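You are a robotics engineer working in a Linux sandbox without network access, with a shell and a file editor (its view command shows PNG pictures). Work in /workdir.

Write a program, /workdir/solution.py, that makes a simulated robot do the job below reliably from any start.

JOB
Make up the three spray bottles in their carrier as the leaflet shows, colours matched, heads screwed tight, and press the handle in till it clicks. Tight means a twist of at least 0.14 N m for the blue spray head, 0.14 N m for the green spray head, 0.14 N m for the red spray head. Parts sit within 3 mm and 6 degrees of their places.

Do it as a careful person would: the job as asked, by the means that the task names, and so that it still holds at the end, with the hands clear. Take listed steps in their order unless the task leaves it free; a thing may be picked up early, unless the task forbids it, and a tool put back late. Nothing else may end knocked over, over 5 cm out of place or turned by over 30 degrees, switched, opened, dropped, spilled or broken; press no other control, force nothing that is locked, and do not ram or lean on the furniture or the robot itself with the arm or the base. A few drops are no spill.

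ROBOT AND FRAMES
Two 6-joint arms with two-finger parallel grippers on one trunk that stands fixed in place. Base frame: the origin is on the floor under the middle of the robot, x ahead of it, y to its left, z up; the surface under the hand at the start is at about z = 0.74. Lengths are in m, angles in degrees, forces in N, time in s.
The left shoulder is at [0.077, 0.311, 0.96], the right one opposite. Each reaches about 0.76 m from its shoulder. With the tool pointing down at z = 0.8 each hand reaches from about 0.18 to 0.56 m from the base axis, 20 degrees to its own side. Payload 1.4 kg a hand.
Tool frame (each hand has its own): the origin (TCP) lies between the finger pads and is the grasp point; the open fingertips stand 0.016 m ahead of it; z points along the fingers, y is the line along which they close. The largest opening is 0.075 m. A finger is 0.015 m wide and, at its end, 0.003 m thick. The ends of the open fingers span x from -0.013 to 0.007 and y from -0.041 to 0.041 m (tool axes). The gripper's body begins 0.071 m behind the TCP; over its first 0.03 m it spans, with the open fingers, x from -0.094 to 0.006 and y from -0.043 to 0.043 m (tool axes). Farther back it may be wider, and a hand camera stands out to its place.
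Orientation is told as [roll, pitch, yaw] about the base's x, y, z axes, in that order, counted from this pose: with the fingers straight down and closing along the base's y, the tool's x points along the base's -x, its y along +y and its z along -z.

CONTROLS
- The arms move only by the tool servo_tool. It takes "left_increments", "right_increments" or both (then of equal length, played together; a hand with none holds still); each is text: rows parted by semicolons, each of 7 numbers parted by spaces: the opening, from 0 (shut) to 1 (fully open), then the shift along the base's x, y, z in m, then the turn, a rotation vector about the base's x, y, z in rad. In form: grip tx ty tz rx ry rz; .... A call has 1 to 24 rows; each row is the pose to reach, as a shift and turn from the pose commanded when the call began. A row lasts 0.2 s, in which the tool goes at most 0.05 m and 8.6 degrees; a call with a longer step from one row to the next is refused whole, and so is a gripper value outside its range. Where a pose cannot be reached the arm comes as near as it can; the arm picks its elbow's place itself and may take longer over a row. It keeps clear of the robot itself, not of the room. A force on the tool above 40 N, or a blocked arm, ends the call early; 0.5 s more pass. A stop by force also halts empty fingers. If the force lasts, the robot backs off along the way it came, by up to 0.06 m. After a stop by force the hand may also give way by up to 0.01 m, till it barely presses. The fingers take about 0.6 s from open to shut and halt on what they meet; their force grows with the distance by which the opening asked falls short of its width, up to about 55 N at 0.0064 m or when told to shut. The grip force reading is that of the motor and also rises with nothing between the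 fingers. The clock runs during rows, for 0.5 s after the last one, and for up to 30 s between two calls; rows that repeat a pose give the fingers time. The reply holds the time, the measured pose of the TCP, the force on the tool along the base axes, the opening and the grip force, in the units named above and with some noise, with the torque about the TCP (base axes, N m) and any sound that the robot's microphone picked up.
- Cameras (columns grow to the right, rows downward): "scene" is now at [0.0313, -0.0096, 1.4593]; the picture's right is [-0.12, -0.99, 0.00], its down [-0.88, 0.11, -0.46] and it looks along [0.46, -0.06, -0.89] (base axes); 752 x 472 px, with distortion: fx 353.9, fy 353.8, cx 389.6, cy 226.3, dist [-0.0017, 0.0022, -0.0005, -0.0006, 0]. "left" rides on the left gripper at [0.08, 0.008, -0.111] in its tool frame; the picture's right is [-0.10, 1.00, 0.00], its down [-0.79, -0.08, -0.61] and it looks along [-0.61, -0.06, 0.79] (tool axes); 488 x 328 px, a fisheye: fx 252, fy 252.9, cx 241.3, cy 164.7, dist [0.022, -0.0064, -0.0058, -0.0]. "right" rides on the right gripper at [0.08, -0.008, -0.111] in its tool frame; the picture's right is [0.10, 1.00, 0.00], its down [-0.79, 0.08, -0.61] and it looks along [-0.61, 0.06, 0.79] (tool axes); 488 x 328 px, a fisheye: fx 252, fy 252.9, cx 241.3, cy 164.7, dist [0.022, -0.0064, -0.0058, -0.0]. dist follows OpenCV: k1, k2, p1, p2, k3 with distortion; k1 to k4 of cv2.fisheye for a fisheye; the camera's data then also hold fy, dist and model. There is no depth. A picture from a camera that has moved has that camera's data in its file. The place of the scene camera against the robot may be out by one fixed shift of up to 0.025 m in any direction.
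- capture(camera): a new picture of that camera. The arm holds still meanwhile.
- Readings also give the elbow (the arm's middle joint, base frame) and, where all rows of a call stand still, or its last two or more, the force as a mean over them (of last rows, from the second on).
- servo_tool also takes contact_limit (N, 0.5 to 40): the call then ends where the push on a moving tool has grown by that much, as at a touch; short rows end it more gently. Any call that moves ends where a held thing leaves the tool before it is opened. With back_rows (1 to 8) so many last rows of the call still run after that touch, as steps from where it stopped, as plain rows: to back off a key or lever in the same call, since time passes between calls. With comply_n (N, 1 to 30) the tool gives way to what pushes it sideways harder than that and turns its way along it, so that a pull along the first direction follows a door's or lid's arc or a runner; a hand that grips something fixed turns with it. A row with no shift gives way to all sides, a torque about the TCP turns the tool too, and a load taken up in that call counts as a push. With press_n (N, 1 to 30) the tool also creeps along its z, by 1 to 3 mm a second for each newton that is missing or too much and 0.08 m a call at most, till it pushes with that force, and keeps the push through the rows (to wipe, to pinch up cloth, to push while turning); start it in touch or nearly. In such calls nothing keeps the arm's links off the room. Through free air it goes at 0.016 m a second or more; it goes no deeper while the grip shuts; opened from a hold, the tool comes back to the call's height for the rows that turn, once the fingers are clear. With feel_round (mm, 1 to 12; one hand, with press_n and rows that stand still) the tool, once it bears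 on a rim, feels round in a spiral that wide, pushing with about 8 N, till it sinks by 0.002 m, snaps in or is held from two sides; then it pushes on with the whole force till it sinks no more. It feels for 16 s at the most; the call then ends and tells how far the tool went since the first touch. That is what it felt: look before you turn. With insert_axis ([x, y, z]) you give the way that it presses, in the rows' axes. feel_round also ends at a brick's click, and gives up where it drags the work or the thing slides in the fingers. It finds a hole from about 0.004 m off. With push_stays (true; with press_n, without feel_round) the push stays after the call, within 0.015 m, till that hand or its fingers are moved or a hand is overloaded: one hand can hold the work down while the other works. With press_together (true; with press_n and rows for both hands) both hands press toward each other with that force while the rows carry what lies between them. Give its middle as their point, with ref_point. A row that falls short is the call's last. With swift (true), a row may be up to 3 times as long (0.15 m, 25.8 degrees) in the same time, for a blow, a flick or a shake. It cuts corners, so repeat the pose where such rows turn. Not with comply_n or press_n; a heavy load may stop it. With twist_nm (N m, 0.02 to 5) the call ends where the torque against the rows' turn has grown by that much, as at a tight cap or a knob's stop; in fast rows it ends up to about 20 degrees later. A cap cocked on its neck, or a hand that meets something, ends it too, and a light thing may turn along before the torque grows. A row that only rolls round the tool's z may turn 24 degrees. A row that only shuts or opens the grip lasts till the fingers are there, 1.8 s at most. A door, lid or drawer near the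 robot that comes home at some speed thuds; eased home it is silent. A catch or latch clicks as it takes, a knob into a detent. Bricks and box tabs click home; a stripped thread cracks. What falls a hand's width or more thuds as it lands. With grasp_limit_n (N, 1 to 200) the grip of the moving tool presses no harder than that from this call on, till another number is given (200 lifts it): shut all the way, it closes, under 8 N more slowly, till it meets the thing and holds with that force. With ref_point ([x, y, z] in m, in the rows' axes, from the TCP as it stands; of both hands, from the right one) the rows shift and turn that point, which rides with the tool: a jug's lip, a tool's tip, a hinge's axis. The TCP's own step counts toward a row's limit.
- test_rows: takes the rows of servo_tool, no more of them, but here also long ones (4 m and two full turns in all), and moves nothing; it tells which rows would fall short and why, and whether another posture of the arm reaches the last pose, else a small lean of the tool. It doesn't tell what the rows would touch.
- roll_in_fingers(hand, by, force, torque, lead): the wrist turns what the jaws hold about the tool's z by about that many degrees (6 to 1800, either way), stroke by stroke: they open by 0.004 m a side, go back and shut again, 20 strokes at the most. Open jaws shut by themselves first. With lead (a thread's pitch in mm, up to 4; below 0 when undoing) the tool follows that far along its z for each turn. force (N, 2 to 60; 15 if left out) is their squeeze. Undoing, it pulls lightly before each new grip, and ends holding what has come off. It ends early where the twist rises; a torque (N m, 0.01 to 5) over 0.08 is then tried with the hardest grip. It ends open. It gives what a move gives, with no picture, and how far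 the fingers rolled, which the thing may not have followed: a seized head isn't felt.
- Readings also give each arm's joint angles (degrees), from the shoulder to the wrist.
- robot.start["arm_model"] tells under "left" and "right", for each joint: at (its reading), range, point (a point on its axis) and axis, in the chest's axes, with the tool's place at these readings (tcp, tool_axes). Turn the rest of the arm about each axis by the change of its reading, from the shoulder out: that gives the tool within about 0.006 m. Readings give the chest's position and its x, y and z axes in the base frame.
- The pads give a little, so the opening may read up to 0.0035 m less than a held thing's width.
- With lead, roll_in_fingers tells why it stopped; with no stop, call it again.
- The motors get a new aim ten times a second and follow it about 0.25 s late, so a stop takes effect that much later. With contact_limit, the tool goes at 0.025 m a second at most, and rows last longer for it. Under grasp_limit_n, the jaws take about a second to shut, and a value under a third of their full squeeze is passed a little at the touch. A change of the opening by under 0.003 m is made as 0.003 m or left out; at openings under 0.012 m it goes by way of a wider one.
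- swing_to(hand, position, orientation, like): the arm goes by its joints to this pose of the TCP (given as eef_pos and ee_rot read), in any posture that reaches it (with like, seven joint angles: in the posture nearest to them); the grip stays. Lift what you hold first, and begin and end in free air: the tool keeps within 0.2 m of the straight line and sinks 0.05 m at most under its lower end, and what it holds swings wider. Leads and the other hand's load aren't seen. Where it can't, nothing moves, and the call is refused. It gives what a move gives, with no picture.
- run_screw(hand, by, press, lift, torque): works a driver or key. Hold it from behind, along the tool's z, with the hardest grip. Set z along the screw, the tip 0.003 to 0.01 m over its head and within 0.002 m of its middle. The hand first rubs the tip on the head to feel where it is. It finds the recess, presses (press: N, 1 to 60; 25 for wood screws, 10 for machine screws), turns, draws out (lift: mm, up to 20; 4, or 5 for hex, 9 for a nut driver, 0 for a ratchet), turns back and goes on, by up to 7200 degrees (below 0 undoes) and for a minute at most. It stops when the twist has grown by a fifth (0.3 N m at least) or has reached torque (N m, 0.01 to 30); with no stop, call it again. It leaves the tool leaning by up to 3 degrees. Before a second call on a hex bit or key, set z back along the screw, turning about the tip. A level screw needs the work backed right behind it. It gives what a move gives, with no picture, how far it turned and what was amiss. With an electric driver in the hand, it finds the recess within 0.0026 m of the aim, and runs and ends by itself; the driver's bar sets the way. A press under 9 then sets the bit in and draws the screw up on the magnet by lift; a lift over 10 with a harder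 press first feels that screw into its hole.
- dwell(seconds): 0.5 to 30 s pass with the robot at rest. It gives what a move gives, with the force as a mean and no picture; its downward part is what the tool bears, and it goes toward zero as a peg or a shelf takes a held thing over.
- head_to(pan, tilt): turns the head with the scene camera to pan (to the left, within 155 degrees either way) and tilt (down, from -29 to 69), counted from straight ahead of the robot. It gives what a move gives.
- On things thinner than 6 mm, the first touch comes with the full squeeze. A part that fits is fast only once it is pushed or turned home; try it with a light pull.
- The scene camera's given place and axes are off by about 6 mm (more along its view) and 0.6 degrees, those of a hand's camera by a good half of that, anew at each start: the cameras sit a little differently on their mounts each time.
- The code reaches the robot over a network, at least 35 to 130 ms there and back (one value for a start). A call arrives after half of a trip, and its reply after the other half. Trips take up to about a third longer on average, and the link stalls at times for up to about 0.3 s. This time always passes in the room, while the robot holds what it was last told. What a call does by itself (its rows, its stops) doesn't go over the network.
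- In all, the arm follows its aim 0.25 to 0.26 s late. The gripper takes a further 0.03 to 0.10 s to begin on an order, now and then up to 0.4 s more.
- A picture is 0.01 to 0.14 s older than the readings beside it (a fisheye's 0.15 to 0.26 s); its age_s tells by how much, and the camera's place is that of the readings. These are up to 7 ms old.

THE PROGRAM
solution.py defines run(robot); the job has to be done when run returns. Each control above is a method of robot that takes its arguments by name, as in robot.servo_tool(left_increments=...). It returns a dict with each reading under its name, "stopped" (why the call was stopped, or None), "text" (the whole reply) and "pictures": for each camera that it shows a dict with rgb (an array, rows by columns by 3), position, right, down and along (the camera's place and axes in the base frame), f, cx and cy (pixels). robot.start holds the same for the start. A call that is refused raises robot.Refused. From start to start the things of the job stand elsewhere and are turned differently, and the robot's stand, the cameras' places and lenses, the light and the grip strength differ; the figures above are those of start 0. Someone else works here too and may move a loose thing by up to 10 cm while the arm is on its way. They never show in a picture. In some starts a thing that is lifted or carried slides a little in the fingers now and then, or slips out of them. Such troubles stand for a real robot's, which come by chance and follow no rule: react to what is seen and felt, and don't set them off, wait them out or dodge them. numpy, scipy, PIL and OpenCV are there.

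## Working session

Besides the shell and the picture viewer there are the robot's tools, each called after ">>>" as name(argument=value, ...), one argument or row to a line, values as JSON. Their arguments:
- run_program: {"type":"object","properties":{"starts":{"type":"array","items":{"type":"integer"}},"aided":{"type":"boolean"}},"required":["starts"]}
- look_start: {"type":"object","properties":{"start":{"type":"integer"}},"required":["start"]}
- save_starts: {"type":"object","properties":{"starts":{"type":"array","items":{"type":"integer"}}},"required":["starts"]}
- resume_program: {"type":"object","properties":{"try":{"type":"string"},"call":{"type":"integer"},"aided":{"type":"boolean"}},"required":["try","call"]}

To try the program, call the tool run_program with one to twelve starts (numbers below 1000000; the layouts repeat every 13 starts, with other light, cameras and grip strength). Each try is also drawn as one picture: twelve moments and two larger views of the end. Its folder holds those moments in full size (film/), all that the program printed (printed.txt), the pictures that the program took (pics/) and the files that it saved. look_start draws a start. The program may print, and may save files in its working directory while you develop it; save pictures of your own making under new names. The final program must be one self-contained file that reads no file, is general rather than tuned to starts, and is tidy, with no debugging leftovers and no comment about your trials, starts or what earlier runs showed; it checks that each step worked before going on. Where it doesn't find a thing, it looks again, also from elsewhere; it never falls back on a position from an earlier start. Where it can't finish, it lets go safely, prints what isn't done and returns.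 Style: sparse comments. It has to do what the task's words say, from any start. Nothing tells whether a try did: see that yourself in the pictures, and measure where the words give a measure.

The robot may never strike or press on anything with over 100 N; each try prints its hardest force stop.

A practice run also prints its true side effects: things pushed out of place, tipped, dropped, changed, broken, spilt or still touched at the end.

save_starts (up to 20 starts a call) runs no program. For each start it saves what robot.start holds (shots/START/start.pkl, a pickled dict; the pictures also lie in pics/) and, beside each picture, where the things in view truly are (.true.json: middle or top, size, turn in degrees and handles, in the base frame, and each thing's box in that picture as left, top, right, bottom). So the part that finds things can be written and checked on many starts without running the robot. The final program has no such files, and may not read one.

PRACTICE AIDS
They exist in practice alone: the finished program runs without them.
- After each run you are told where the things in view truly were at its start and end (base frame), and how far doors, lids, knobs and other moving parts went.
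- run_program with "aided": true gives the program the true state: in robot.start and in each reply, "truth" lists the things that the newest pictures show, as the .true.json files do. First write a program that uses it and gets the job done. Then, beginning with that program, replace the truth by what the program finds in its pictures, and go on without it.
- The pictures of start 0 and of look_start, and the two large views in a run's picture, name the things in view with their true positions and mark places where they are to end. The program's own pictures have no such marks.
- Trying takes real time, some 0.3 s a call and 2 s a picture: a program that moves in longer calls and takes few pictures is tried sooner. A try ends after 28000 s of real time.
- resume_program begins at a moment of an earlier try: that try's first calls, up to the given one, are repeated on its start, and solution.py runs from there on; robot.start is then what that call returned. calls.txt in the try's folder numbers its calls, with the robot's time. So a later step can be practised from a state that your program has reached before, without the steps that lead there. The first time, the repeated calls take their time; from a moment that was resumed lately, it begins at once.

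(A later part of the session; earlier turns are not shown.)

```bash
cd /workdir/dev; ls; wc -l src/*.py; cat src/55_grasps.py
```

```text
build.sh
drops.py
dv.py
e1.py
e2.py
e3.py
e4.py
e5.py
e_.py
ed.py
edit1.py
edit2.py
edit3.py
err.py
err_004_start1.pkl
err_004_start2.pkl
err_004_start3.pkl
ev.py
fr2.py
fric.py
fv.py
fv2.py
gn.py
kfit.py
kfit2.py
kid.py
kin0.py
l1.txt
l2.txt
lay.py
lint.py
lm.py
mk.sh
ortho.py
p1.py
q1.py
q10.py
q11.py
q12.py
q2.py
q3.py
q4.py
q5.py
q6.py
q7.py
q8.py
q9.py
rb1.pkl
rb2.pkl
resume
resume.json
resume.pkl
rs.py
sfm.py
shapefit.py
shapefit2.py
sight_028_start2.pkl
sight_028_start5.pkl
sol.py
src
src_032
src_036
src_037
src_042
src_046
src_048
src_049
st.py
t1.py
t10.py
t11.py
t12.py
t13.py
t2.py
t3.py
t4.py
t5.py
t6.py
t7.py
t8.py
t9.py
tr.py
u1.py
u2.py
u3.py
u4.py
u5.py
u6.py
u7.py
u8.py
u9.py
util.py
w1.py
w2.py
w3.py
w4.py
w5.py
w6.py
w7.py
w8.py
w9.py
why.py
why2.py
wrap.py
x1.py
x10.py
x11.py
x12.py
x13.py
x14.py
x15.py
x16.py
x17.py
x2.py
x3.py
x4.py
x5.py
x6.py
x7.py
x8.py
x9.py
x_base.py
y1.py
y2.py
y3.py
y4.py
y5.py
y6.py
   122 src/10_geometry.py
   175 src/20_shapes.py
   181 src/30_arms.py
   497 src/40_vision.py
   161 src/50_planning.py
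   332 src/55_grasps.py
   260 src/60_cell.py
   269 src/70_survey.py
   231 src/80_handling.py
   420 src/90_job.py
  2648 total


# ---------------------------------------------------------------- grasps, hand-overs and regrasps

APPROACH = shift(z=[0, -.015, -.03, -.05])
SPINS = rz(np.arange(0, 360, 10))
LIFTS = {'bottle': .05, 'ring': .04, 'tube': .06, 'head': .04, 'handle': .045}
HAND_OVER_COST, PUT_DOWN_COST, IMPROVISED_COST = 3.0, 3.5, 6.0
DRAG = .05
DRAG_RANGE = ([-.05, -.015, -.015, -45, 0, -110], [.02, .015, .03, 45, 80, 110])  # fingertip's place and tool's turn
# The poses in which a part may be put down on the way.
STATIONS = {'bottle': SPINS, 'ring': np.r_[SPINS, SPINS @ OTHER_FACE],
            'tube': (shift(z=.008) @ SPINS[::3, None] @ ry(86) @ shift(z=-.07) @ SPINS[::3]).reshape(-1, 4, 4),
            'handle': (shift(z=.009) @ SPINS[::3, None] @ rx(89) @ shift(z=-.12) @ SPINS[::18]).reshape(-1, 4, 4),
            'head': np.concatenate([shift(z=z) @ SPINS[::3] @ rx(roll)
                                    for z, roll in ((0, 0), (.017, 98), (.017, -98))])}


def pick_path(kind, tools):
    return np.concatenate([shift(z=LIFTS[kind]) @ tools[:, None], tools[:, None] @ APPROACH], 1)


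def pinch(x, z, tilt, depth):
    """The tool across y at a point of a part (mm), which lies depth mm ahead of the TCP."""
    return shift(x * MM, 0, z * MM) @ ry(-tilt) @ DOWN @ shift(z=-depth * MM)


def rim_pinch(floor, tilt):
    """A pinch on a low round rim, with the fingertips' lowest corner at floor."""
    return pinch(0, floor + 7 * abs(math.cos(tilt * DEG)) + 7 * abs(math.sin(tilt * DEG)), tilt, 9)


# Each grasp: the tool's pose on the part, the width, the gap for each finger, a cost, and whether it is firm.
def bottle_grasps():
    for tilt in range(-130, 131, 10):
        yield pinch(0, 121, tilt, 4), 25, 8, abs(tilt) / 150, True
    for z, tilt in product((40, 74), (*range(45, 136, 15), *range(-135, -44, 15))):
        yield pinch(0, z, tilt, 0), 52, 8, .8 + abs(abs(tilt) - 90) / 150, True


def ring_grasps():
    for face in (np.eye(4), OTHER_FACE):
        for tilt in range(-80, 81, 10):
            yield face @ rim_pinch(2.5, tilt), 39, 6, abs(tilt) / 100, True
        for side, roll, tilt in product((-1, 1), (-10, 0, 10), range(-40, 41, 10)):
            wall = shift(0, side * .0165, .005) @ rx(roll) @ shift(z=-.005)
            yield face @ wall @ rim_pinch(3 + abs(roll) / 8, tilt), 7, 5.5, .5 + abs(roll) / 20, False


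def tube_grasps():
    for tilt in range(-80, 81, 10):
        yield rim_pinch(127.5, tilt), 12, 9, abs(tilt) / 150, True
    for z, tilt in product((65, 100), (*range(45, 136, 15), *range(-135, -44, 15))):
        yield pinch(0, z, tilt, 12), 6, 9, .5 + abs(abs(tilt) - 90) / 150, False


def head_grasps():
    for flip, tilt in product((0, 180), range(-120, 121, 10)):
        yield shift(-.005) @ rz(flip) @ pinch(0, 53, tilt, 4), 24, 8, abs(tilt) / 200, True
    for spin, tilt in product(SPINS, range(-135, 136, 15)):
        yield spin @ rim_pinch(3, tilt), 33, 5.5, .3, True
    for spin, tilt in product(SPINS, range(-180, 180, 15)):
        yield spin @ pinch(0, 11, tilt, 11), 33, 3.6, 1.5, False
    for spin, tilt in product(SPINS, (168, 180, 192)):
        yield spin @ shift(y=.0138) @ pinch(0, 2.5, tilt, 11) @ shift(.001), 7, 7, 1.2 + abs(tilt - 180) / 50, False
    for roll, tilt, (depth, gap) in product((-90, 90), range(-180, 180, 10), ((8, 6), (12, 4))):
        yield shift(.046, 0, .0563) @ rx(roll) @ pinch(0, 0, tilt, depth), 17.5, gap, depth / 5, False
        yield shift(z=.0335) @ rx(roll) @ pinch(0, 0, tilt, depth - 2), 67, 4, depth / 4, False
    for tilt in range(-180, 180, 15):
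        for along in (0, -.006):
            yield shift(.0375, 0, .0115) @ ry(-26.6) @ shift(z=along) @ rz(90) @ pinch(0, 0, tilt, 9), 5, 6, 3, False
        for x, z, width in ((39, 8, 11.5), (-23, 57, 22), (30, 57, 19.5)):
            yield pinch(x, z, tilt, 9), width, 6, 2.5, False


def handle_grasps():
    for flip, x, roll, tilt in product((0, 180), (0, -22, 22), range(-90, 91, 15), range(-90, 91, 15)):
        cost = (abs(roll) + abs(tilt)) / 200 + abs(x) / 20
        yield rz(flip) @ shift(z=.21) @ rx(roll) @ pinch(x, 0, tilt, 3), 21, 8, cost, True
    for spin, z, tilt in product(SPINS[::2], (120, 155, 183), (60, 75, 90, 105, -70, -90, -110)):
        yield spin @ pinch(0, z, tilt, 7), 14, 8, .6, True


class Grasps:
    """The ways to hold a kind of part."""

    def __init__(self, shape, options, round_part):
        poses, width, gap, cost, firm = map(np.array, zip(*options))
        width, opening = width * MM, (width + 2 * gap) * MM
        part = [Thing('part', 'part', shape, pose=np.eye(4))]
        free = clearance(moved(poses[:, None] @ APPROACH, hand_balls(opening)[:, None]), part).min(1)
        good = np.flatnonzero((free > .002) & (clearance(moved(poses, hand_balls(width)), part) > -.002))
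        self.spins = SPINS if round_part else SPINS[:1]
        self.poses, self.closed = np.zeros((2, 0, 4, 4))
        self.width = self.opening = self.cost = self.firm = np.zeros(0, bool)
        self.add(*(values[good] for values in (poses, poses, width, opening, cost + np.exp(-free / .002) * 2, firm)))

    def add(self, poses, closed, *values):
        """closed is the tool's pose on the part once the pads have turned the part square to themselves."""
        self.poses, self.closed = (np.r_[old, (self.spins @ new[:, None]).reshape(-1, 4, 4)]
                                   for old, new in ((self.poses, poses), (self.closed, closed)))
        self.width, self.opening, self.cost, self.firm = (
            np.r_[old, np.repeat(new, len(self.spins))]
            for old, new in zip((self.width, self.opening, self.cost, self.firm), values))

    def bent(self, index, bend):
        """Poses, closed poses and openings of grasps that are shifted and skewed; each bend lies within -1 to 1."""
        along, across, back, pitch, roll, yaw, wider = bend.T
        width, tip = self.width[index], shift(z=.011)
        skew = np.minimum(42, .3 / width)
        closed = self.poses[index] @ tip @ shift(along * .003, 0, back * .002 - .001) @ ry(pitch * 10)
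        poses = closed @ rx(roll * skew) @ rz(yaw * skew) @ shift(y=across * .003)
        return poses @ inv(tip), closed @ inv(tip), np.minimum(self.opening[index] + .002 + wider * .007, FULL_OPENING)

    def improvise(self, arm, thing, obstacles):
        """Adds grasps that are bent till they get at a part in a tight spot."""
        rng = np.random.default_rng(len(self.poses))
        floors, others = split_floors(obstacles)
        usual = np.flatnonzero(self.cost < IMPROVISED_COST)
        share = self.width[usual] ** -2
        index = usual.repeat(np.maximum(1, (4000 * share / share.sum()).astype(int)))
        bend = rng.uniform(-1, 1, (len(index), 7))
        for _ in range(8):
            poses, closed, opening = self.bent(index, bend)
            q = arm.solve(pick_path(thing.kind, thing.pose @ poses))
            room = np.minimum((arm.freedom(q).min(1) - 2) * MM, .008)
            near = np.flatnonzero(room > -.006)
            for part in np.split(near, range(150, len(near), 150)) if len(near) else ():
                balls = arm.balls(q[part], opening[part, None])
                room[part] = np.min([room[part], clearance(balls, others, .01).min(1),
                                     3 * clearance(balls, floors, .004).min(1),
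                                     2 * clearance(balls[:, 1:], [thing], .005).min(1) - .002], 0)
            cost = self.cost[index] + norm(bend) / 4 + norm((poses - closed)[:, :3, 1]) * 2
            order = np.argsort(cost * MM - room)
            best = order[np.sort(np.unique(index[order], return_index=True)[1])[:40]]
            good = best[room[best] > .0012][:4]
            found = poses[good], closed[good], self.width[index[good]], opening[good], IMPROVISED_COST + cost[good]
            steps = rng.normal(size=(len(best), 14, 7)) * .35 * (np.arange(14) > 0)[:, None]
            index, bend = index[best].repeat(14), np.clip(bend[best, None] + steps, -1, 1).reshape(-1, 7)
        self.add(*found, np.zeros(len(good), bool))


GRASPS = {'bottle': Grasps(bottle_shape(RED), bottle_grasps(), True),
          'ring': Grasps(ring_shape(RED), ring_grasps(), True),
          'tube': Grasps(TUBE, tube_grasps(), True),
          'head': Grasps(head_shape(RED), head_grasps(), False),
          'handle': Grasps(HANDLE, handle_grasps(), False)}
NO_WAY = (np.inf, None)


def cheapest(cost, count):
    order = np.argsort(cost)[:count]
    return order[np.isfinite(cost[order])]


def best_of(*options):
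    return min(options, key=lambda option: option[0])


def best_hook(arm, thing, obstacles, bench):
    """The (cost, tool, pull) by which shut fingers hook a low part best to draw it nearer."""
    inward, solids, best = bearing(arm.base - thing.centre), split_floors(obstacles)[1], NO_WAY
    for askew in range(-60, 61, 15):
        way = rz(inward + askew)
        steps = shift(*np.outer(way[:3, 0], np.linspace(0, DRAG, 6)))
        room = clearance(moved(steps @ thing.pose, skin_balls(thing)), solids, .008)
        toll = (room[0] - room.min()) * 500 + (askew / 40) ** 2
        if toll < best[0] and apply(inv(bench) @ steps[-1], thing.centre)[0, 0] > -.21:
            ahead, aside, up, yaw, tilt, roll = RANDOM.uniform(*DRAG_RANGE, (40000, 6)).T
            tips = thing.centre + apply(way, np.c_[ahead, aside, up])
            tools = shift(*tips.T) @ rz(inward + 180 + yaw) @ ry(-tilt) @ DOWN @ rz(roll) @ shift(z=-.016)
            tools = tools[arm.freedom(arm.solve(tools)) > 2.5][:4000]
            tools = tools[abs(clearance(moved(tools, hand_balls(0)), [thing]) - .002) < .002]
            hook = -clearance(moved(steps[1:3, None] @ tools, hand_balls(0)[:2 * len(FINGER)]), [thing]).min(0)
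            some = cheapest(np.where(hook > .0015, -hook, np.inf), 60)
            paths = np.concatenate([shift(z=[.04, .02]), steps]) @ tools[some, None]
            cost = toll + rate(arm, paths, 0, obstacles) / 2 - np.minimum(hook[some], .008) * 600
            best = best_of(best, *((cost[i], tools[some[i]], way[:3, 0] * DRAG) for i in cheapest(cost, 1)))
    return best


class Plan:
    """Chooses hands and grasps that take a part along one of its entry paths (path, waypoint, 4, 4)."""

    def __init__(self, cell, thing, entries=np.zeros((0, 1, 4, 4)), tolls=0):
        self.cell, self.thing, self.entries, self.tolls = cell, thing, entries, tolls
        self.grasps, self.obstacles = GRASPS[thing.kind], cell.resting(thing)
        self.solids = split_floors(self.obstacles)[1]
        self.placing, self.direct_costs = {}, {}
        spins = len(self.grasps.spins)
        for arm in cell.arms:
            costs = [(self.path_costs(arm, self.grasps.poses[i], i, entries) + tolls).min(initial=np.inf)
                     if self.grasps.firm[i] else np.inf for i in range(0, len(self.grasps.poses), spins)]
            self.placing[arm] = np.repeat(costs, spins)

    def path_costs(self, arm, grip, index, paths):
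        tools = paths[:, ::-1] @ grip
        tools = np.concatenate([tools, tools[:, :1] @ APPROACH[2]], 1)
        return rate(arm, tools, self.grasps.opening[index], self.obstacles)

    def pick_costs(self, arm, pose, indices=slice(None)):
        tools = pick_path(self.thing.kind, pose @ self.grasps.poses[indices])
        return rate(arm, tools, self.grasps.opening[indices], self.obstacles) + self.grasps.cost[indices]

    def alike(self, index):
        poses, width = self.grasps.poses, self.grasps.width
        return (norm(poses[:, :3, 2] - poses[index, :3, 2]) < .45) & (width == width[index])

    def pick(self, pose, deep=False):
        """The cheapest (cost, arm, grasp) to take the part where it rests; deep allows one more step on the way."""
        costs = {arm: self.pick_costs(arm, pose) + self.cell.grudges(self.thing, arm) for arm in self.cell.arms}
        totals = {arm: cost + self.placing[arm] for arm, cost in costs.items()}
        best = best_of(*((total.min(), arm, total.argmin()) for arm, total in totals.items()))
        for _, (arm, cost) in product(range(4), costs.items()):
            index = cost.argmin()
            if cost[index] < best[0] and not (deep and best[0] < np.inf):
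                onward = self.onward(arm, self.grasps.closed[index], index, best[0] - cost[index], deep)
                best = best_of(best, (cost[index] + onward[0], arm, index))
                cost[self.alike(index)] = np.inf
        return best

    def onward(self, arm, grip, index, limit=np.inf, deep=False):
        """The cheapest (cost, action, details) for a part in a hand; dearer ways than limit are not sought."""
        best, taker, width = NO_WAY, self.cell.other(arm), self.grasps.width[index]
        if self.grasps.firm[index] and len(self.entries):
            cost = self.path_costs(arm, grip, index, self.entries) + self.tolls
            best = (cost.min(), 'insert', self.entries[cost.argmin()])
        if min(limit, best[0]) > HAND_OVER_COST + 1:
            best = best_of(best, self.hand_over(arm, grip, width, self.placing[taker]))
        if min(limit, best[0]) > PUT_DOWN_COST + (2 if self.thing.colour in COLOURS else 9):
            best = best_of(best, self.put_down(arm, grip, index, self.direct_cost, 24))
        if deep and best[0] == np.inf:
            best = self.put_down(arm, grip, index, lambda rest: self.pick(rest)[0], 5)
        values = np.zeros(len(self.grasps.poses))
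        for _ in range(6 if deep and best[0] == np.inf else 0):
            cost, *relay = self.hand_over(arm, grip, width, values)
            if cost < best[0]:
                best = best_of(best, (cost + self.onward(taker, self.grasps.poses[relay[2]], relay[2])[0], *relay))
                values[self.alike(relay[2])] = np.inf
        return best

    def free_places(self, arm, count=4):
        """Places on the board that have room and lie well for an arm, with a cost for each."""
        places = apply(self.cell.bench, grid(np.arange(-.21, .03, .02), np.arange(-.34, .35, .02), [0]).T)
        room = clearance(np.c_[places + [0, 0, .004], np.zeros(len(places))][:, None], self.solids, .11)
        cost = (.11 - room) * 12 + abs(norm((places - arm.base)[:, :2]) - .38) * 6
        cost[room < .04] = np.inf
        for _ in range(count):
            best = cost.argmin()
            if cost[best] < np.inf:
                yield places[best], cost[best]
                cost[norm(places - places[best]) < .08] = np.inf

    def put_down(self, arm, grip, index, cost_from, count, height=0):
        """The cheapest way on by a rest on the board; cost_from rates a resting pose, count of them at most."""
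        stations, options, best = STATIONS[self.thing.kind], [], NO_WAY
        for place, toll in self.free_places(arm):
            paths = shift(z=[height + .04, height]) @ (shift(*place) @ stations)[:, None]
            room = clearance(moved(paths, skin_balls(self.thing)), self.solids).min(1)
            costs = np.where(room > .012, self.path_costs(arm, grip, index, paths) + toll + PUT_DOWN_COST, np.inf)
            options += [(costs[i], paths[i]) for i in cheapest(costs, 1 if len(self.grasps.spins) > 1 else count // 2)]
        for cost, path in sorted(options, key=lambda option: option[0])[:count]:
            if cost + 1 < best[0]:
                best = best_of(best, (cost + cost_from(path[-1]), 'put down', path))
        return best

    def direct_cost(self, pose):
        if pose.tobytes() not in self.direct_costs:
            able = {arm: np.flatnonzero(np.isfinite(cost)) for arm, cost in self.placing.items()}
            self.direct_costs[pose.tobytes()] = min(
                (self.pick_costs(arm, pose, some) + self.placing[arm][some]).min(initial=np.inf)
                for arm, some in able.items())
        return self.direct_costs[pose.tobytes()]

    def hands_apart(self, grip, width, indices):
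        """Cost of taking the part by these grasps from a hand that holds it by grip."""
        grasps = self.grasps
        taking = moved(grasps.poses[indices, None] @ APPROACH[[0, 2]], hand_balls(grasps.opening[indices])[:, None])
        gap = separation(taking, moved(grip, hand_balls(width))).min(1)
        free = np.flatnonzero(gap > .003)
        leaving = moved(grip @ APPROACH[[0, 2]], hand_balls(width + .012)).reshape(-1, 4)
        holding = moved(grasps.poses[indices[free]], hand_balls(grasps.width[indices[free]]))
        gap[free] = np.minimum(gap[free], separation(holding, leaving))
        return np.where(gap > .003, 3 * np.exp(-np.maximum(gap, 0) / .005), np.inf)

    def hand_over(self, giver, grip, width, values):
        """The cheapest way on by the other hand, given what each of its grasps will cost from there on."""
        taker, grasps = self.cell.other(giver), self.grasps
        value = values + grasps.cost + self.cell.grudges(self.thing, taker)
        indices = cheapest(value, 700)
        cost = value[indices] + self.hands_apart(grip, width, indices)
        indices, cost = indices[cheapest(cost, 150)], cost[cheapest(cost, 150)]
        meetings, ease = self.meetings(giver)
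        meeting, lot = np.zeros((len(indices), 3), int), np.zeros((len(indices), 3))
        for i, index in enumerate(indices):
            freedom = taker.freedom(taker.solve(meetings @ (inv(grip) @ grasps.poses[index])))
            total = np.where(freedom > 6, ease + 1.5 * np.exp(-np.maximum(freedom, 0) / 12), np.inf)
            meeting[i] = np.argsort(total)[[0, 3, 12]]
            lot[i] = cost[i] + total[meeting[i]] + HAND_OVER_COST
        best = NO_WAY
        for flat in cheapest(lot.ravel(), 60):
            if lot.flat[flat] < best[0]:
                index, tool = indices[flat // 3], meetings[meeting.flat[flat]]
                total = lot.flat[flat] + self.meeting_cost(giver, tool, grip, width, index)
                best = best_of(best, (total, 'hand over', tool, index))
        return best

    def meetings(self, giver):
        """Tool poses over the board, between the arms, in which the giver may offer a part."""
        places = grid((.3, .36, .42, .48), (-.07, 0, .07), (.9, .96, 1.02)).T
        room = clearance(np.c_[places, np.zeros(len(places))][:, None], self.obstacles, .12)
        short = np.maximum(-.22 - apply(inv(self.cell.bench), places)[:, 0], 0)
        cost = (.12 - room) * 30 + short * 20 + places @ [4, 0, 4] + abs(places[:, 1]) * 3
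        chosen = np.argsort(cost)[[0, 1, 3, 6]]
        which, yaw, tilt, roll = grid(chosen, range(-60, 61, 15), range(0, 106, 15), range(-105, 106, 15))
        place = places[which.astype(int)]
        tools = shift(*place.T) @ rz(bearing(place - giver.base) + yaw) @ ry(-tilt) @ DOWN @ rz(roll)
        freedom = giver.freedom(giver.solve(tools))
        good = freedom > 8
        return tools[good], 1.5 * np.exp(-freedom[good] / 12) + cost[which.astype(int)][good] - cost.min()

    def meeting_cost(self, giver, tool, grip, width, index):
        taker, opening = self.cell.other(giver), self.grasps.opening[index]
        leaving, taking = tool @ APPROACH, tool @ inv(grip) @ self.grasps.poses[index] @ APPROACH
        cost = (rate(giver, leaving[None], width + .012, self.obstacles)[0]
                + rate(taker, taking[None], opening, self.obstacles)[0])
        if cost < np.inf:
            one, two = giver.balls(giver.solve(tool), width), taker.balls(taker.solve(taking[0]), opening)
            gap = min(separation(one[len(HAND):], two), separation(two[len(HAND):], one),
                      clearance(moved(tool @ inv(grip), skin_balls(self.thing)), self.obstacles))
            cost += 0 if gap > .028 else np.inf
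        return cost
```

```bash
cd /workdir/dev; cat src/90_job.py; cat y1.py; cat y3.py
```

```text
# ---------------------------------------------------------------- the job

TIGHT = .14
THREAD_TURN, THREAD_PITCH, THREAD_DROP = 550, .004, .006
LIGHT_PUSH, FIRM_PUSH = 6, 27
# How far from a shoulder a place may be for easy work, for turning a head, for placing a part and for grasping one.
EASY_REACH, TURNING_REACH, PLACING_REACH, GRASPING_REACH = .47, .54, .63, .68
MOST_TROUBLES = 22
TRAILING = .17  # the length of pull over which the carrier swings in behind a bottle


class Job(Handling):
    last_arm, troubles = None, 0

    def entries(self, thing, seat):
        """Poses of a part on its way in, for each turn in which it may go in, and a cost for each."""
        _, hover, _, last, *_ = SEATS[thing.kind]
        ways = shift(z=[hover, (hover + last) / 2, last])[None]
        if thing.kind == 'handle':
            gaps = np.array([30, 150, 270]) * DEG
            sides = np.r_[shift(.11 * np.cos(gaps), .11 * np.sin(gaps), hover), shift(z=[.19])]
            ways = np.concatenate([sides[:, None], ways.repeat(4, 0)], 1)
        turns = STATIONS['ring'] if thing.kind == 'ring' else SPINS
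        paths = (seat_pose(thing, seat) @ ways[:, None] @ turns[:, None]).reshape(-1, *ways.shape[1:])
        near = self.resting(thing, seat, self.carrier, *seat.riders * (seat.kind == 'bottle'))
        near = [t for t in near if t.name not in FLOORS]
        paths = paths[clearance(moved(paths, skin_balls(thing)), near).min(1) > .003]
        if thing.kind == 'handle':
            return paths, abs(wrap(2 * (bearing(paths[:, -1, :3, 0]) - bearing(seat.pose[:3, 0])))) / 200
        if thing.kind == 'head':
            outward = bearing((self.carrier.pose @ WELLS[thing.colour] - self.carrier.pose)[:3, 3])
            return paths, (bearing(paths[:, -1, :3, 0]) - outward - THREAD_TURN - 35) % 360 / 300
        return paths, np.zeros(len(paths))

    def plan_pick(self, thing, seat, improvising=()):
        for arm in improvising:
            GRASPS[thing.kind].improvise(arm, thing, self.resting(thing))
        plan = Plan(self, thing, *self.entries(thing, seat))
        for deep in (False, True):
            cost, arm, index = plan.pick(thing.pose, deep)
            if cost < np.inf:
                return partial(self.pick, arm, thing, index)
        return None

    def plan_drag(self, thing, beyond, tries):
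        arm = min(self.arms, key=lambda arm: norm(thing.centre - arm.base))
        low = thing.centre[2] < BOARD_TOP + .035
        if low and thing.drags < tries and norm((thing.centre - arm.base)[:2]) > beyond:
            cost, *details = best_hook(arm, thing, self.resting(thing), self.bench)
            if cost < np.inf:
                return partial(self.drag, arm, thing, *details)
        return None

    def fetch(self, thing, seat, views):
        """Picks a part up or, if no grasp gets at it, draws it nearer."""
        step = (self.plan_pick(thing, seat) or self.plan_drag(thing, GRASPING_REACH, 3)
                or self.plan_pick(thing, seat, self.arms) or self.plan_drag(thing, 0, 6))
        if not step:
            raise NoWay(f'the {thing.name} is out of reach')
        step(views)

    def advance(self, thing, seat):
        """One step that brings a part nearer to its seat."""
        arm = self.holder(thing)
        if arm is None:
            self.refresh()
            place = seat_pose(thing, seat)
            fallen_in = [turned_like(place, pose) for pose in thing.lost[:1] if norm((pose - place)[:2, 3]) < .02]
            views = self.locate(thing, *fallen_in)
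            if norm((thing.pose - seat_pose(thing, seat))[:3, 3]) > .02 or not self.check_seated(thing, seat, views):
                self.fetch(thing, seat, views)
            return
        plan = Plan(self, thing, *self.entries(thing, seat))
        cost, action, *details = plan.onward(arm, inv(arm.hold), arm.grasp, deep=True)
        if cost == np.inf:
            raise NoWay(f'there is no way on for the {thing.name}')
        if action == 'hand over':
            return self.hand_over(arm, *details)
        if action == 'put down':
            return self.put_down(arm, *details)
        self.insert(arm, seat, *details)
        self.let_go(arm)
        views = [self.snap(arm), self.snap(self.other(arm))]
        views[1].noise = OTHER_VIEW_NOISE
        if not (self.check_seated(thing, seat, views) or self.check_seated(thing, seat, self.close_views(thing, seat))):
            raise Trouble(f'the {thing.name} does not sit right')

    def set_down(self, arm):
        for height in (0, .012, .025, .04):
            cost, _, *details = Plan(self, arm.held).put_down(arm, inv(arm.hold), arm.grasp, lambda rest: 0, 4, height)
            if cost < np.inf:
                return self.put_down(arm, *details)
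        raise NoWay(f'there is no place to set the {arm.held.name} down')

    def reach(self, carrier_poses):
        """How far the farthest well is from the shoulder that is nearer to it."""
        wells = apply(carrier_poses, np.array(list(WELLS.values()))[:, :3, 3])[..., :2]
        return np.min([norm(wells - arm.base[:2]) for arm in self.arms], 0).max(-1)

    def towed(self, pin, pull):
        """How the carrier moves as it trails a bottle at pin that is pulled."""
        askew = wrap(bearing(pin - self.carrier.pose[:3, 3]) - bearing(pull))
        angle = 2 * np.arctan(np.tan(askew * DEG / 2) * np.exp(-norm(pull) / TRAILING)) / DEG - askew
        return shift(*(pin + pull).T) @ rz(angle) @ shift(*-pin)

    def plan_haul(self):
        """The (arm, bottle, grasp, pull) by which the carrier may best be drawn nearer, if there is one."""
        carrier, grasps, options = self.carrier, GRASPS['bottle'], []
        fixed = self.resting(carrier, *carrier.load)
        body = np.vstack([moved(t.pose, skin_balls(t)) for t in (carrier, *carrier.load)
                          if t.kind in ('carrier', 'head')])
        for bottle, way in product((t for t in carrier.riders if t.kind == 'bottle'), range(90, 271, 10)):
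            pulls = np.arange(0, .27, .015)[:, None] * rz(way)[:3, 0]
            moves = self.towed(bottle.pose[:3, 3], pulls)
            room = clearance(moved(moves, body), split_floors(fixed)[1], .06)
            depth = (inv(self.bench) @ moves @ carrier.pose)[:, 0, 3]
            clear = np.cumprod((room > min(.012, room[0] - .002)) & (depth > min(-.17, depth[0] - .002)))
            gain = self.reach(carrier.pose) - np.maximum(self.reach(moves @ carrier.pose), EASY_REACH)
            cost = np.where(clear * gain > .02, norm(pulls) * 8 - gain * 100 - room * 40, np.inf)
            options += [(cost[i], bottle, pulls[i], moves[i]) for i in cheapest(cost, 1)]
        best, takings = NO_WAY, {}
        for (cost, bottle, pull, move), arm in product(sorted(options, key=lambda option: option[0])[:16], self.arms):
            if cost < best[0] and not arm.held:
                tools = (bottle.pose @ grasps.poses)[:, None] @ APPROACH
                if (arm, bottle) not in takings:
                    takings[arm, bottle] = (rate(arm, tools, grasps.opening, self.resting(bottle))
                                            + self.grudges(bottle, arm))
                able = cheapest(takings[arm, bottle], 150)
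                arrived = [Thing(t.name, t.kind, t.shape, pose=move @ t.pose) for t in (carrier, *carrier.load)
                           if t not in (bottle, *bottle.load)]
                ways = shift(*np.outer(pull, np.linspace(0, 1, 6))) @ tools[able, :1]
                total = cost + takings[arm, bottle][able] + np.maximum(
                    rate(arm, ways, grasps.opening[able], fixed),
                    rate(arm, shift(*pull) @ tools[able], grasps.opening[able], fixed + arrived))
                best = best_of(best, *((total[i], arm, bottle, able[i], pull) for i in cheapest(total, 1)))
        return best[1:] if best[0] < np.inf else None

    def haul(self, arm, bottle, index, pull):
        self.park(self.other(arm))
        self.close_in(arm, bottle, index)
        before, start = bottle.pose, arm.pose
        try:
            self.tow(arm, pull)
        finally:
            bottle.pose = before
            self.carrier.move(self.towed(before[:3, 3], (arm.pose - start)[:3, 3] * [1, 1, 0]) @ self.carrier.pose)
            bottle.move(turned_like(bottle.pose, before))
            self.carrier_moved = True
            self.let_go(arm)
        self.park(arm)
        self.track_carrier(self.snap())
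        self.measure_carrier()
        self.inspect(bottle)

    def plan_stroke(self, thing, angle, tilt_cost):
        """The (cost, arm, grasp, angle) of the best stroke toward turning an upright part by an angle."""
        grasps, best = GRASPS[thing.kind], NO_WAY
        obstacles, pose = self.resting(thing), turned_like(shift(*thing.pose[:3, 3]), thing.pose)
        angles = np.sign(angle) * np.unique(np.minimum(np.arange(0, 201, 10), abs(angle)))
        for arm in self.arms:
            able = np.flatnonzero(grasps.firm)
            cost = rate(arm, (pose @ grasps.poses[able])[:, None] @ APPROACH, grasps.opening[able], obstacles)
            toll = (grasps.cost + tilt_cost * (1 + grasps.poses[:, 2, 2]) + self.grudges(thing, arm)
                    + (arm is not self.last_arm))
            for turned in angles[1:] if angle else angles:
                able, cost = able[np.isfinite(cost)], cost[np.isfinite(cost)]
                tools = (pose @ rz(turned) @ shift(z=-.002) @ grasps.poses[able])[:, None] @ APPROACH[[0, 2]]
                cost = np.maximum(cost, rate(arm, tools, grasps.opening[able], obstacles))
                if len(able):
                    total = cost + toll[able] - abs(turned) / 30 - 2 * (turned == angle)
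                    best = best_of(best, (total.min(), arm, able[total.argmin()], turned))
        if best[0] == np.inf:
            raise NoWay(f'no hand can turn the {thing.name}')
        return best

    def stroke(self, arm, angle, force, **options):
        """Turns the held part about its upright axis while pressing it down. Returns whether the twist stopped it."""
        thing, tool, rest = arm.held, arm.pose, arm.q
        axis, point = shift(*thing.pose[:3, 3]), arm.hold[:3, 3]
        angles = np.linspace(0, angle, 2 + int(abs(angle) / 4))
        leads = angles / 360 * THREAD_PITCH * (thing.kind == 'head')
        path = arm.solve(axis @ shift(z=leads) @ rz(angles) @ inv(axis) @ tool)
        if not (arm.freedom(path) > -1.5).all():
            raise Trouble(f'the {arm.side} hand cannot turn that far')
        stop = None
        for share in (.5, 1) if force > 10 else ():
            stop = stop or self.follow(arm, np.array([rest, rest]), rest=1, push=(force * share, point))
        stop = stop or self.follow(arm, path, .6, 3, push=(force, point) if force else None, **options)
        if force:
            self.follow(arm, np.array([arm.q if stop else path[-1]] * 2), push=(1, point))
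        return 'torque' in (stop or '')

    def regrip(self, arm, thing, index):
        self.park(self.other(arm))
        self.close_in(arm, thing, index, force=200, upright=True)
        self.last_arm = arm

    def stand_up(self, thing, height):
        """Notes that a part which was let go stands upright in the carrier again."""
        place = self.carrier.pose @ (WELLS[thing.colour] if thing.kind == 'head' else np.eye(4))
        thing.pose = turned_like(place @ shift(z=height), thing.pose)

    def inspect(self, thing):
        """Measures a seated part, its seat and the carrier in two close views. Returns its pose over its seat."""
        chain = [self.carrier] + [thing.seat] * (thing.seat is not self.carrier)
        views, best = self.close_views(thing, thing.seat), None
        for angle in sorted(range(-160, 181, 20), key=abs):
            guesses = [*map(self.seat_guess, chain), Guess(thing, thing.pose @ rz(angle), spread(4, (3, 3, 8)))]
            fit(guesses, views, self.known(), .008)
            if best is None or guesses[-1].score > best[-1].score + .05:
                best = guesses
            if best[-1].score > .62:
                break
        if not any(guess.borne_out for guess in best[:-1]):
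            raise Trouble('the carrier is not seen in its place')
        if not best[-1].borne_out:
            thing.lose()
            raise Trouble(f'the {thing.name} has left its place')
        for guess in best:
            if guess.borne_out:
                self.note(guess)
        return inv(seat_pose(thing, thing.seat)) @ thing.pose

    def turn_head(self, head, angle, force, **options):
        """One stroke on a head toward an angle. Returns whether the twist stopped it."""
        _, arm, index, angle = self.plan_stroke(head, angle, 3 if force > LIGHT_PUSH else 1)
        self.regrip(arm, head, index)
        before = bearing(head.pose[:3, 0])
        stalled = self.stroke(arm, angle, force, **options)
        head.turned -= angle + wrap(bearing(head.pose[:3, 0]) - before - angle)
        self.let_go(arm)
        self.stand_up(head, SEATS['head'][0] - THREAD_DROP * min(1, head.turned / THREAD_TURN))
        return stalled

    def screw_on(self, head):
        """One stroke toward a tight head: one that is down and has twice stood more than the twist asked."""
        left = THREAD_TURN - head.turned
        if left > 110:
            self.turn_head(head, 40 - left, LIGHT_PUSH)
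            return
        if head.stalls < 2:
            force, twist = (FIRM_PUSH, TIGHT + .11) if left > -130 else (FIRM_PUSH + 6, TIGHT + .04)
            head.stalls = head.stalls + 1 if self.turn_head(head, -max(left, 0) - 45, force, twist_nm=twist) else 0
        if head.stalls >= 2 or left < -130:
            risen = self.inspect(head)[2, 3] + THREAD_DROP
            head.tight = head.stalls >= 2 and risen < .0027
            if risen >= .0027:
                head.turned, head.stalls = THREAD_TURN * (1 - min(1, risen / THREAD_DROP)), 0
                self.turn_head(head, 60, LIGHT_PUSH)
                raise Trouble(f'the {head.name} has not gone down its thread')

    def off_outward(self, head):
        """How far a head has to turn clockwise for its nozzle to point outward; a little too far counts as below 0."""
        outward = bearing((self.carrier.pose @ WELLS[head.colour] - self.carrier.pose)[:3, 3])
        return (bearing(head.pose[:3, 0]) - outward + 25) % 360 - 25

    def point_outward(self, head):
        """One stroke that turns a tight head together with its bottle."""
        left = self.off_outward(head)
        self.turn_head(head, -left, 0, twist_nm=TIGHT if left > 0 else TIGHT / 2)
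        if abs(self.off_outward(head)) < 4:
            self.inspect(head)

    def off_square(self):
        return wrap(2 * (bearing(self.carrier.pose[:3, 0]) - bearing(self.handle.pose[:3, 0]))) / 2

    def press_handle(self):
        """Turns the handle's bar toward the way that the leaflet shows and, once it is there, presses it home."""
        left = self.off_square()
        _, arm, index, angle = self.plan_stroke(self.handle, left, 2)
        self.regrip(arm, self.handle, index)
        self.stroke(arm, angle + wrap(2 * (self.off_square() - left)) / 2, 0)
        if angle == left:
            rest, point = np.array([arm.q] * 2), apply(arm.hold, np.array([0, 0, .21]))[0]
            for force in (8, 14, 20, 26, 32, 37):
                stop = self.follow(arm, rest, rest=3, push=(force, point))
                self.handle.tight = 'snap' in self.heard
                if stop or self.handle.tight:
                    break
            self.follow(arm, np.array([arm.q] * 2) if stop else rest, push=(1, point))
        self.let_go(arm)
        self.stand_up(self.handle, SEATS['handle'][0])
        if angle == left and not self.handle.tight:
            raise Trouble('the handle did not click')

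    def next_step(self, thing, seat):
        """The step that a part needs next, or None once it is done."""
        fastened = thing.kind in ('head', 'handle')
        if thing.kind != 'bottle' and not all(bottle.seat for bottle in self.bottles.values()):
            raise Setback('a bottle has left the carrier')
        if not thing.seat:
            step = partial(self.advance, thing, seat)
        elif fastened and not thing.tight:
            step = partial(self.screw_on, thing) if thing.kind == 'head' else self.press_handle
        elif thing.kind == 'head' and abs(self.off_outward(thing)) > 4:
            step = partial(self.point_outward, thing)
        else:
            return None
        if self.reach(self.carrier.pose) > (TURNING_REACH if fastened else PLACING_REACH):
            plan = self.plan_haul()
            if plan:
                return partial(self.haul, *plan)
        return step

    def recover(self):
        """Takes stock after a step has failed."""
        self.call('dwell', seconds=.5)
        for arm in self.arms:
            if arm.held and arm.held.seat:
                self.let_go(arm)
            elif arm.held and arm.opening < max(.003, GRASPS[arm.held.kind].width[arm.grasp] - .005):
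                arm.held.lose()
                arm.held = None
            arm.mishaps += 1
        self.check_carrier(self.snap())
        for arm in self.arms:
            if arm.held and arm.mishaps > 2:
                with suppress(NoWay):
                    self.set_down(arm)
        self.refresh()
        for bottle in self.bottles.values():
            if bottle.seat and self.missing(bottle, self.overview):
                self.inspect(bottle)

    def persist(self, next_step, thing=None, doubtful=False):
        """Takes steps till there is none left, and takes stock after each one that fails."""
        patience = 8
        for _ in range(60):
            try:
                if doubtful:
                    self.recover()
                    if thing and thing.seat and thing.kind in ('head', 'handle'):
                        self.inspect(thing)
                    doubtful = False
                step = next_step()
                if step is None:
                    return
                step()
            except (Trouble, ValueError) as trouble:
                doubtful, patience = True, patience - (4 if isinstance(trouble, NoWay) else 1)
                self.troubles += 1
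                if patience <= 0:
                    raise Trouble(trouble)
                print(f'Trying again: {trouble}.')
        raise Trouble('it took too many steps')

    def complete(self, thing, seat):
        self.persist(partial(self.next_step, thing, seat), thing, doubtful=thing.seat is not None)

    def fit_tube(self, bottle):
        tube = min(self.tubes, key=lambda tube: (tube.seat is not bottle, tube.seat is not None, len(tube.lost)))
        self.complete(tube, bottle)
        bottle.shape = bottle_shape(bottle.colour, with_tube=True)

    def far_first(self, arm):
        return sorted(COLOURS, key=lambda colour: -norm((self.carrier.pose @ WELLS[colour])[:3, 3] - arm.base))

    def stages(self):
        """The leaflet's steps in their order, each as tasks whose order is free; then a last check."""
        left, right = self.arms
        yield [partial(self.complete, self.bottles[colour], self.carrier) for colour in self.far_first(left)]
        yield [partial(self.complete, self.rings[colour], self.bottles[colour]) for colour in self.far_first(left)]
        yield [partial(self.fit_tube, self.bottles[colour]) for colour in self.far_first(left)]
        heads = [partial(self.complete, self.heads[colour], self.bottles[colour]) for colour in self.far_first(right)]
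        yield heads
        yield [partial(self.complete, self.handle, self.carrier)]
        yield heads

    def work_off(self, tasks):
        tasks, spare = list(tasks), len(tasks) + 1
        while tasks:
            task = tasks.pop(0)
            try:
                task()
            except Trouble as trouble:
                if not spare or self.troubles > MOST_TROUBLES:
                    raise
                print(f'Left for later: {trouble}.')
                tasks, spare = tasks + [task], spare - 1
                self.free_hands()

    def make_up(self):
        for _ in range(3):
            try:
                for tasks in self.stages():
                    self.work_off(tasks)
                return
            except Setback as setback:
                print(f'Going back: {setback}.')
                self.free_hands()

    def free_hands(self):
        """Sets down whatever is held and draws the arms back."""
        def next_step():
            steps = [partial(self.set_down, arm) for arm in self.arms if arm.held]
            steps += [partial(self.park, arm) for arm in self.arms if travel(arm.q, PARK) > 8]
            return steps[0] if steps else None

        self.persist(next_step, doubtful=any(arm.held for arm in self.arms))

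    def undone(self):
        loose = [part for part in (*self.heads.values(), self.handle) if part.seat and not part.tight]
        return ([f'the {part.name} is not in its place' for part in self.parts if not part.seat]
                + [f'the {part.name} is not fast' for part in loose])


def run(robot):
    job = Job(robot)
    try:
        job.prepare()
        try:
            job.make_up()
        finally:
            job.free_hands()
    except Trouble as trouble:
        print(f'Stopped: {trouble}.')
    undone = job.undone()
    print('Not done: ' + '; '.join(undone) + '.' if undone else 'Done.')
from w1 import *
from fv import Run
np.set_printoptions(precision=2,suppress=True,linewidth=200)
G=GRASPS['head'];print(len(G.poses),(abs(G.width-.007)<1e-5).sum(),G.cost[abs(G.width-.007)<1e-5][:6])
for run,n in (('049_start61',423),('049_start74',460),('046_start48',435)):
  for empty in (0,1):
    j,by=job(run,n);R=Run(run)
    f=[f for f in R.F if f['who']=='confirm' and f['guesses'][0][0]=='blue head'][0]
    t=by['blue head'];t.pose=f['guesses'][0][2];a=j.arms[1]
    print(run,'empty',empty)
    if empty:
        for k in ('red head','green head'): by[k].pose=None
    idx=np.flatnonzero(G.cost<IMPROVISED_COST);c=rate(a,pick_path('head',t.pose@G.poses[idx]),G.opening[idx],j.resting(t));print('  usual',np.isfinite(c).sum(),c[np.isfinite(c)],G.width[idx][np.isfinite(c)]*1e3)
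    for rep in range(2):
        n0=len(G.poses);t0=time.time();G.improvise(a,t,j.resting(t))
        idx=np.arange(n0,len(G.poses))
        tools=pick_path('head',t.pose@G.poses[idx]);c=rate(a,tools,G.opening[idx],j.resting(t))
        print('  improvised',G.width[idx]*1e3,c,G.cost[idx],'skew',np.array([norm(twist_of(inv(G.closed[i])@G.poses[i])[3:])/DEG for i in idx]).round())
from w1 import *
from fv import Run
np.set_printoptions(precision=1,suppress=True,linewidth=200)
run,n='049_start61',423
j,by=job(run,n);R=Run(run)
f=[f for f in R.F if f['who']=='confirm' and f['guesses'][0][0]=='blue head'][0]
t=by['blue head'];t.pose=f['guesses'][0][2];a=j.arms[1]
for k in ('red head','green head'): by[k].pose=None
N=300000;rng=np.random.default_rng(0)
spin,pitch,roll,deep=rng.uniform([120,-45,-45,5],[240,45,45,9],(N,4)).T
P=rz(spin)@shift(0,.0135,deep*MM)@ry(pitch)@rx(roll)@shift(.0012,0,-.016)
T=t.pose@P
fr=a.freedom(a.solve(pick_path('head',T))).min(1);ok=np.flatnonzero(fr>2.5);print(len(ok))
skew=np.hypot(pitch,roll)
c=rate(a,pick_path('head',T[ok]),.021,j.resting(t));ok,c=ok[np.isfinite(c)],c[np.isfinite(c)];print(len(ok))
own=clearance(moved(P[ok,None]@APPROACH,hand_balls(.021)),[Thing('p','p',t.shape,pose=np.eye(4))]).min(1)
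tot=c+4*np.exp(-own/.002)
for lo in range(0,60,5):
    s=np.flatnonzero((skew[ok]>=lo)&(skew[ok]<lo+5))
    if len(s):
        i=s[tot[s].argmin()];k=ok[i];B=a.balls(a.solve(pick_path('head',T[k:k+1])),.021)[0]
        print(lo,len(s),'rate %.2f own %.1f'%(c[i],own[i]*1e3),np.array([spin[k],pitch[k],roll[k],deep[k]]),{x.name:clearance(B,[x],.02)*1e3 for x in j.resting(t) if clearance(B,[x],.02).min()<.008},a.solve(T[k]),fr[k].round(1))
```

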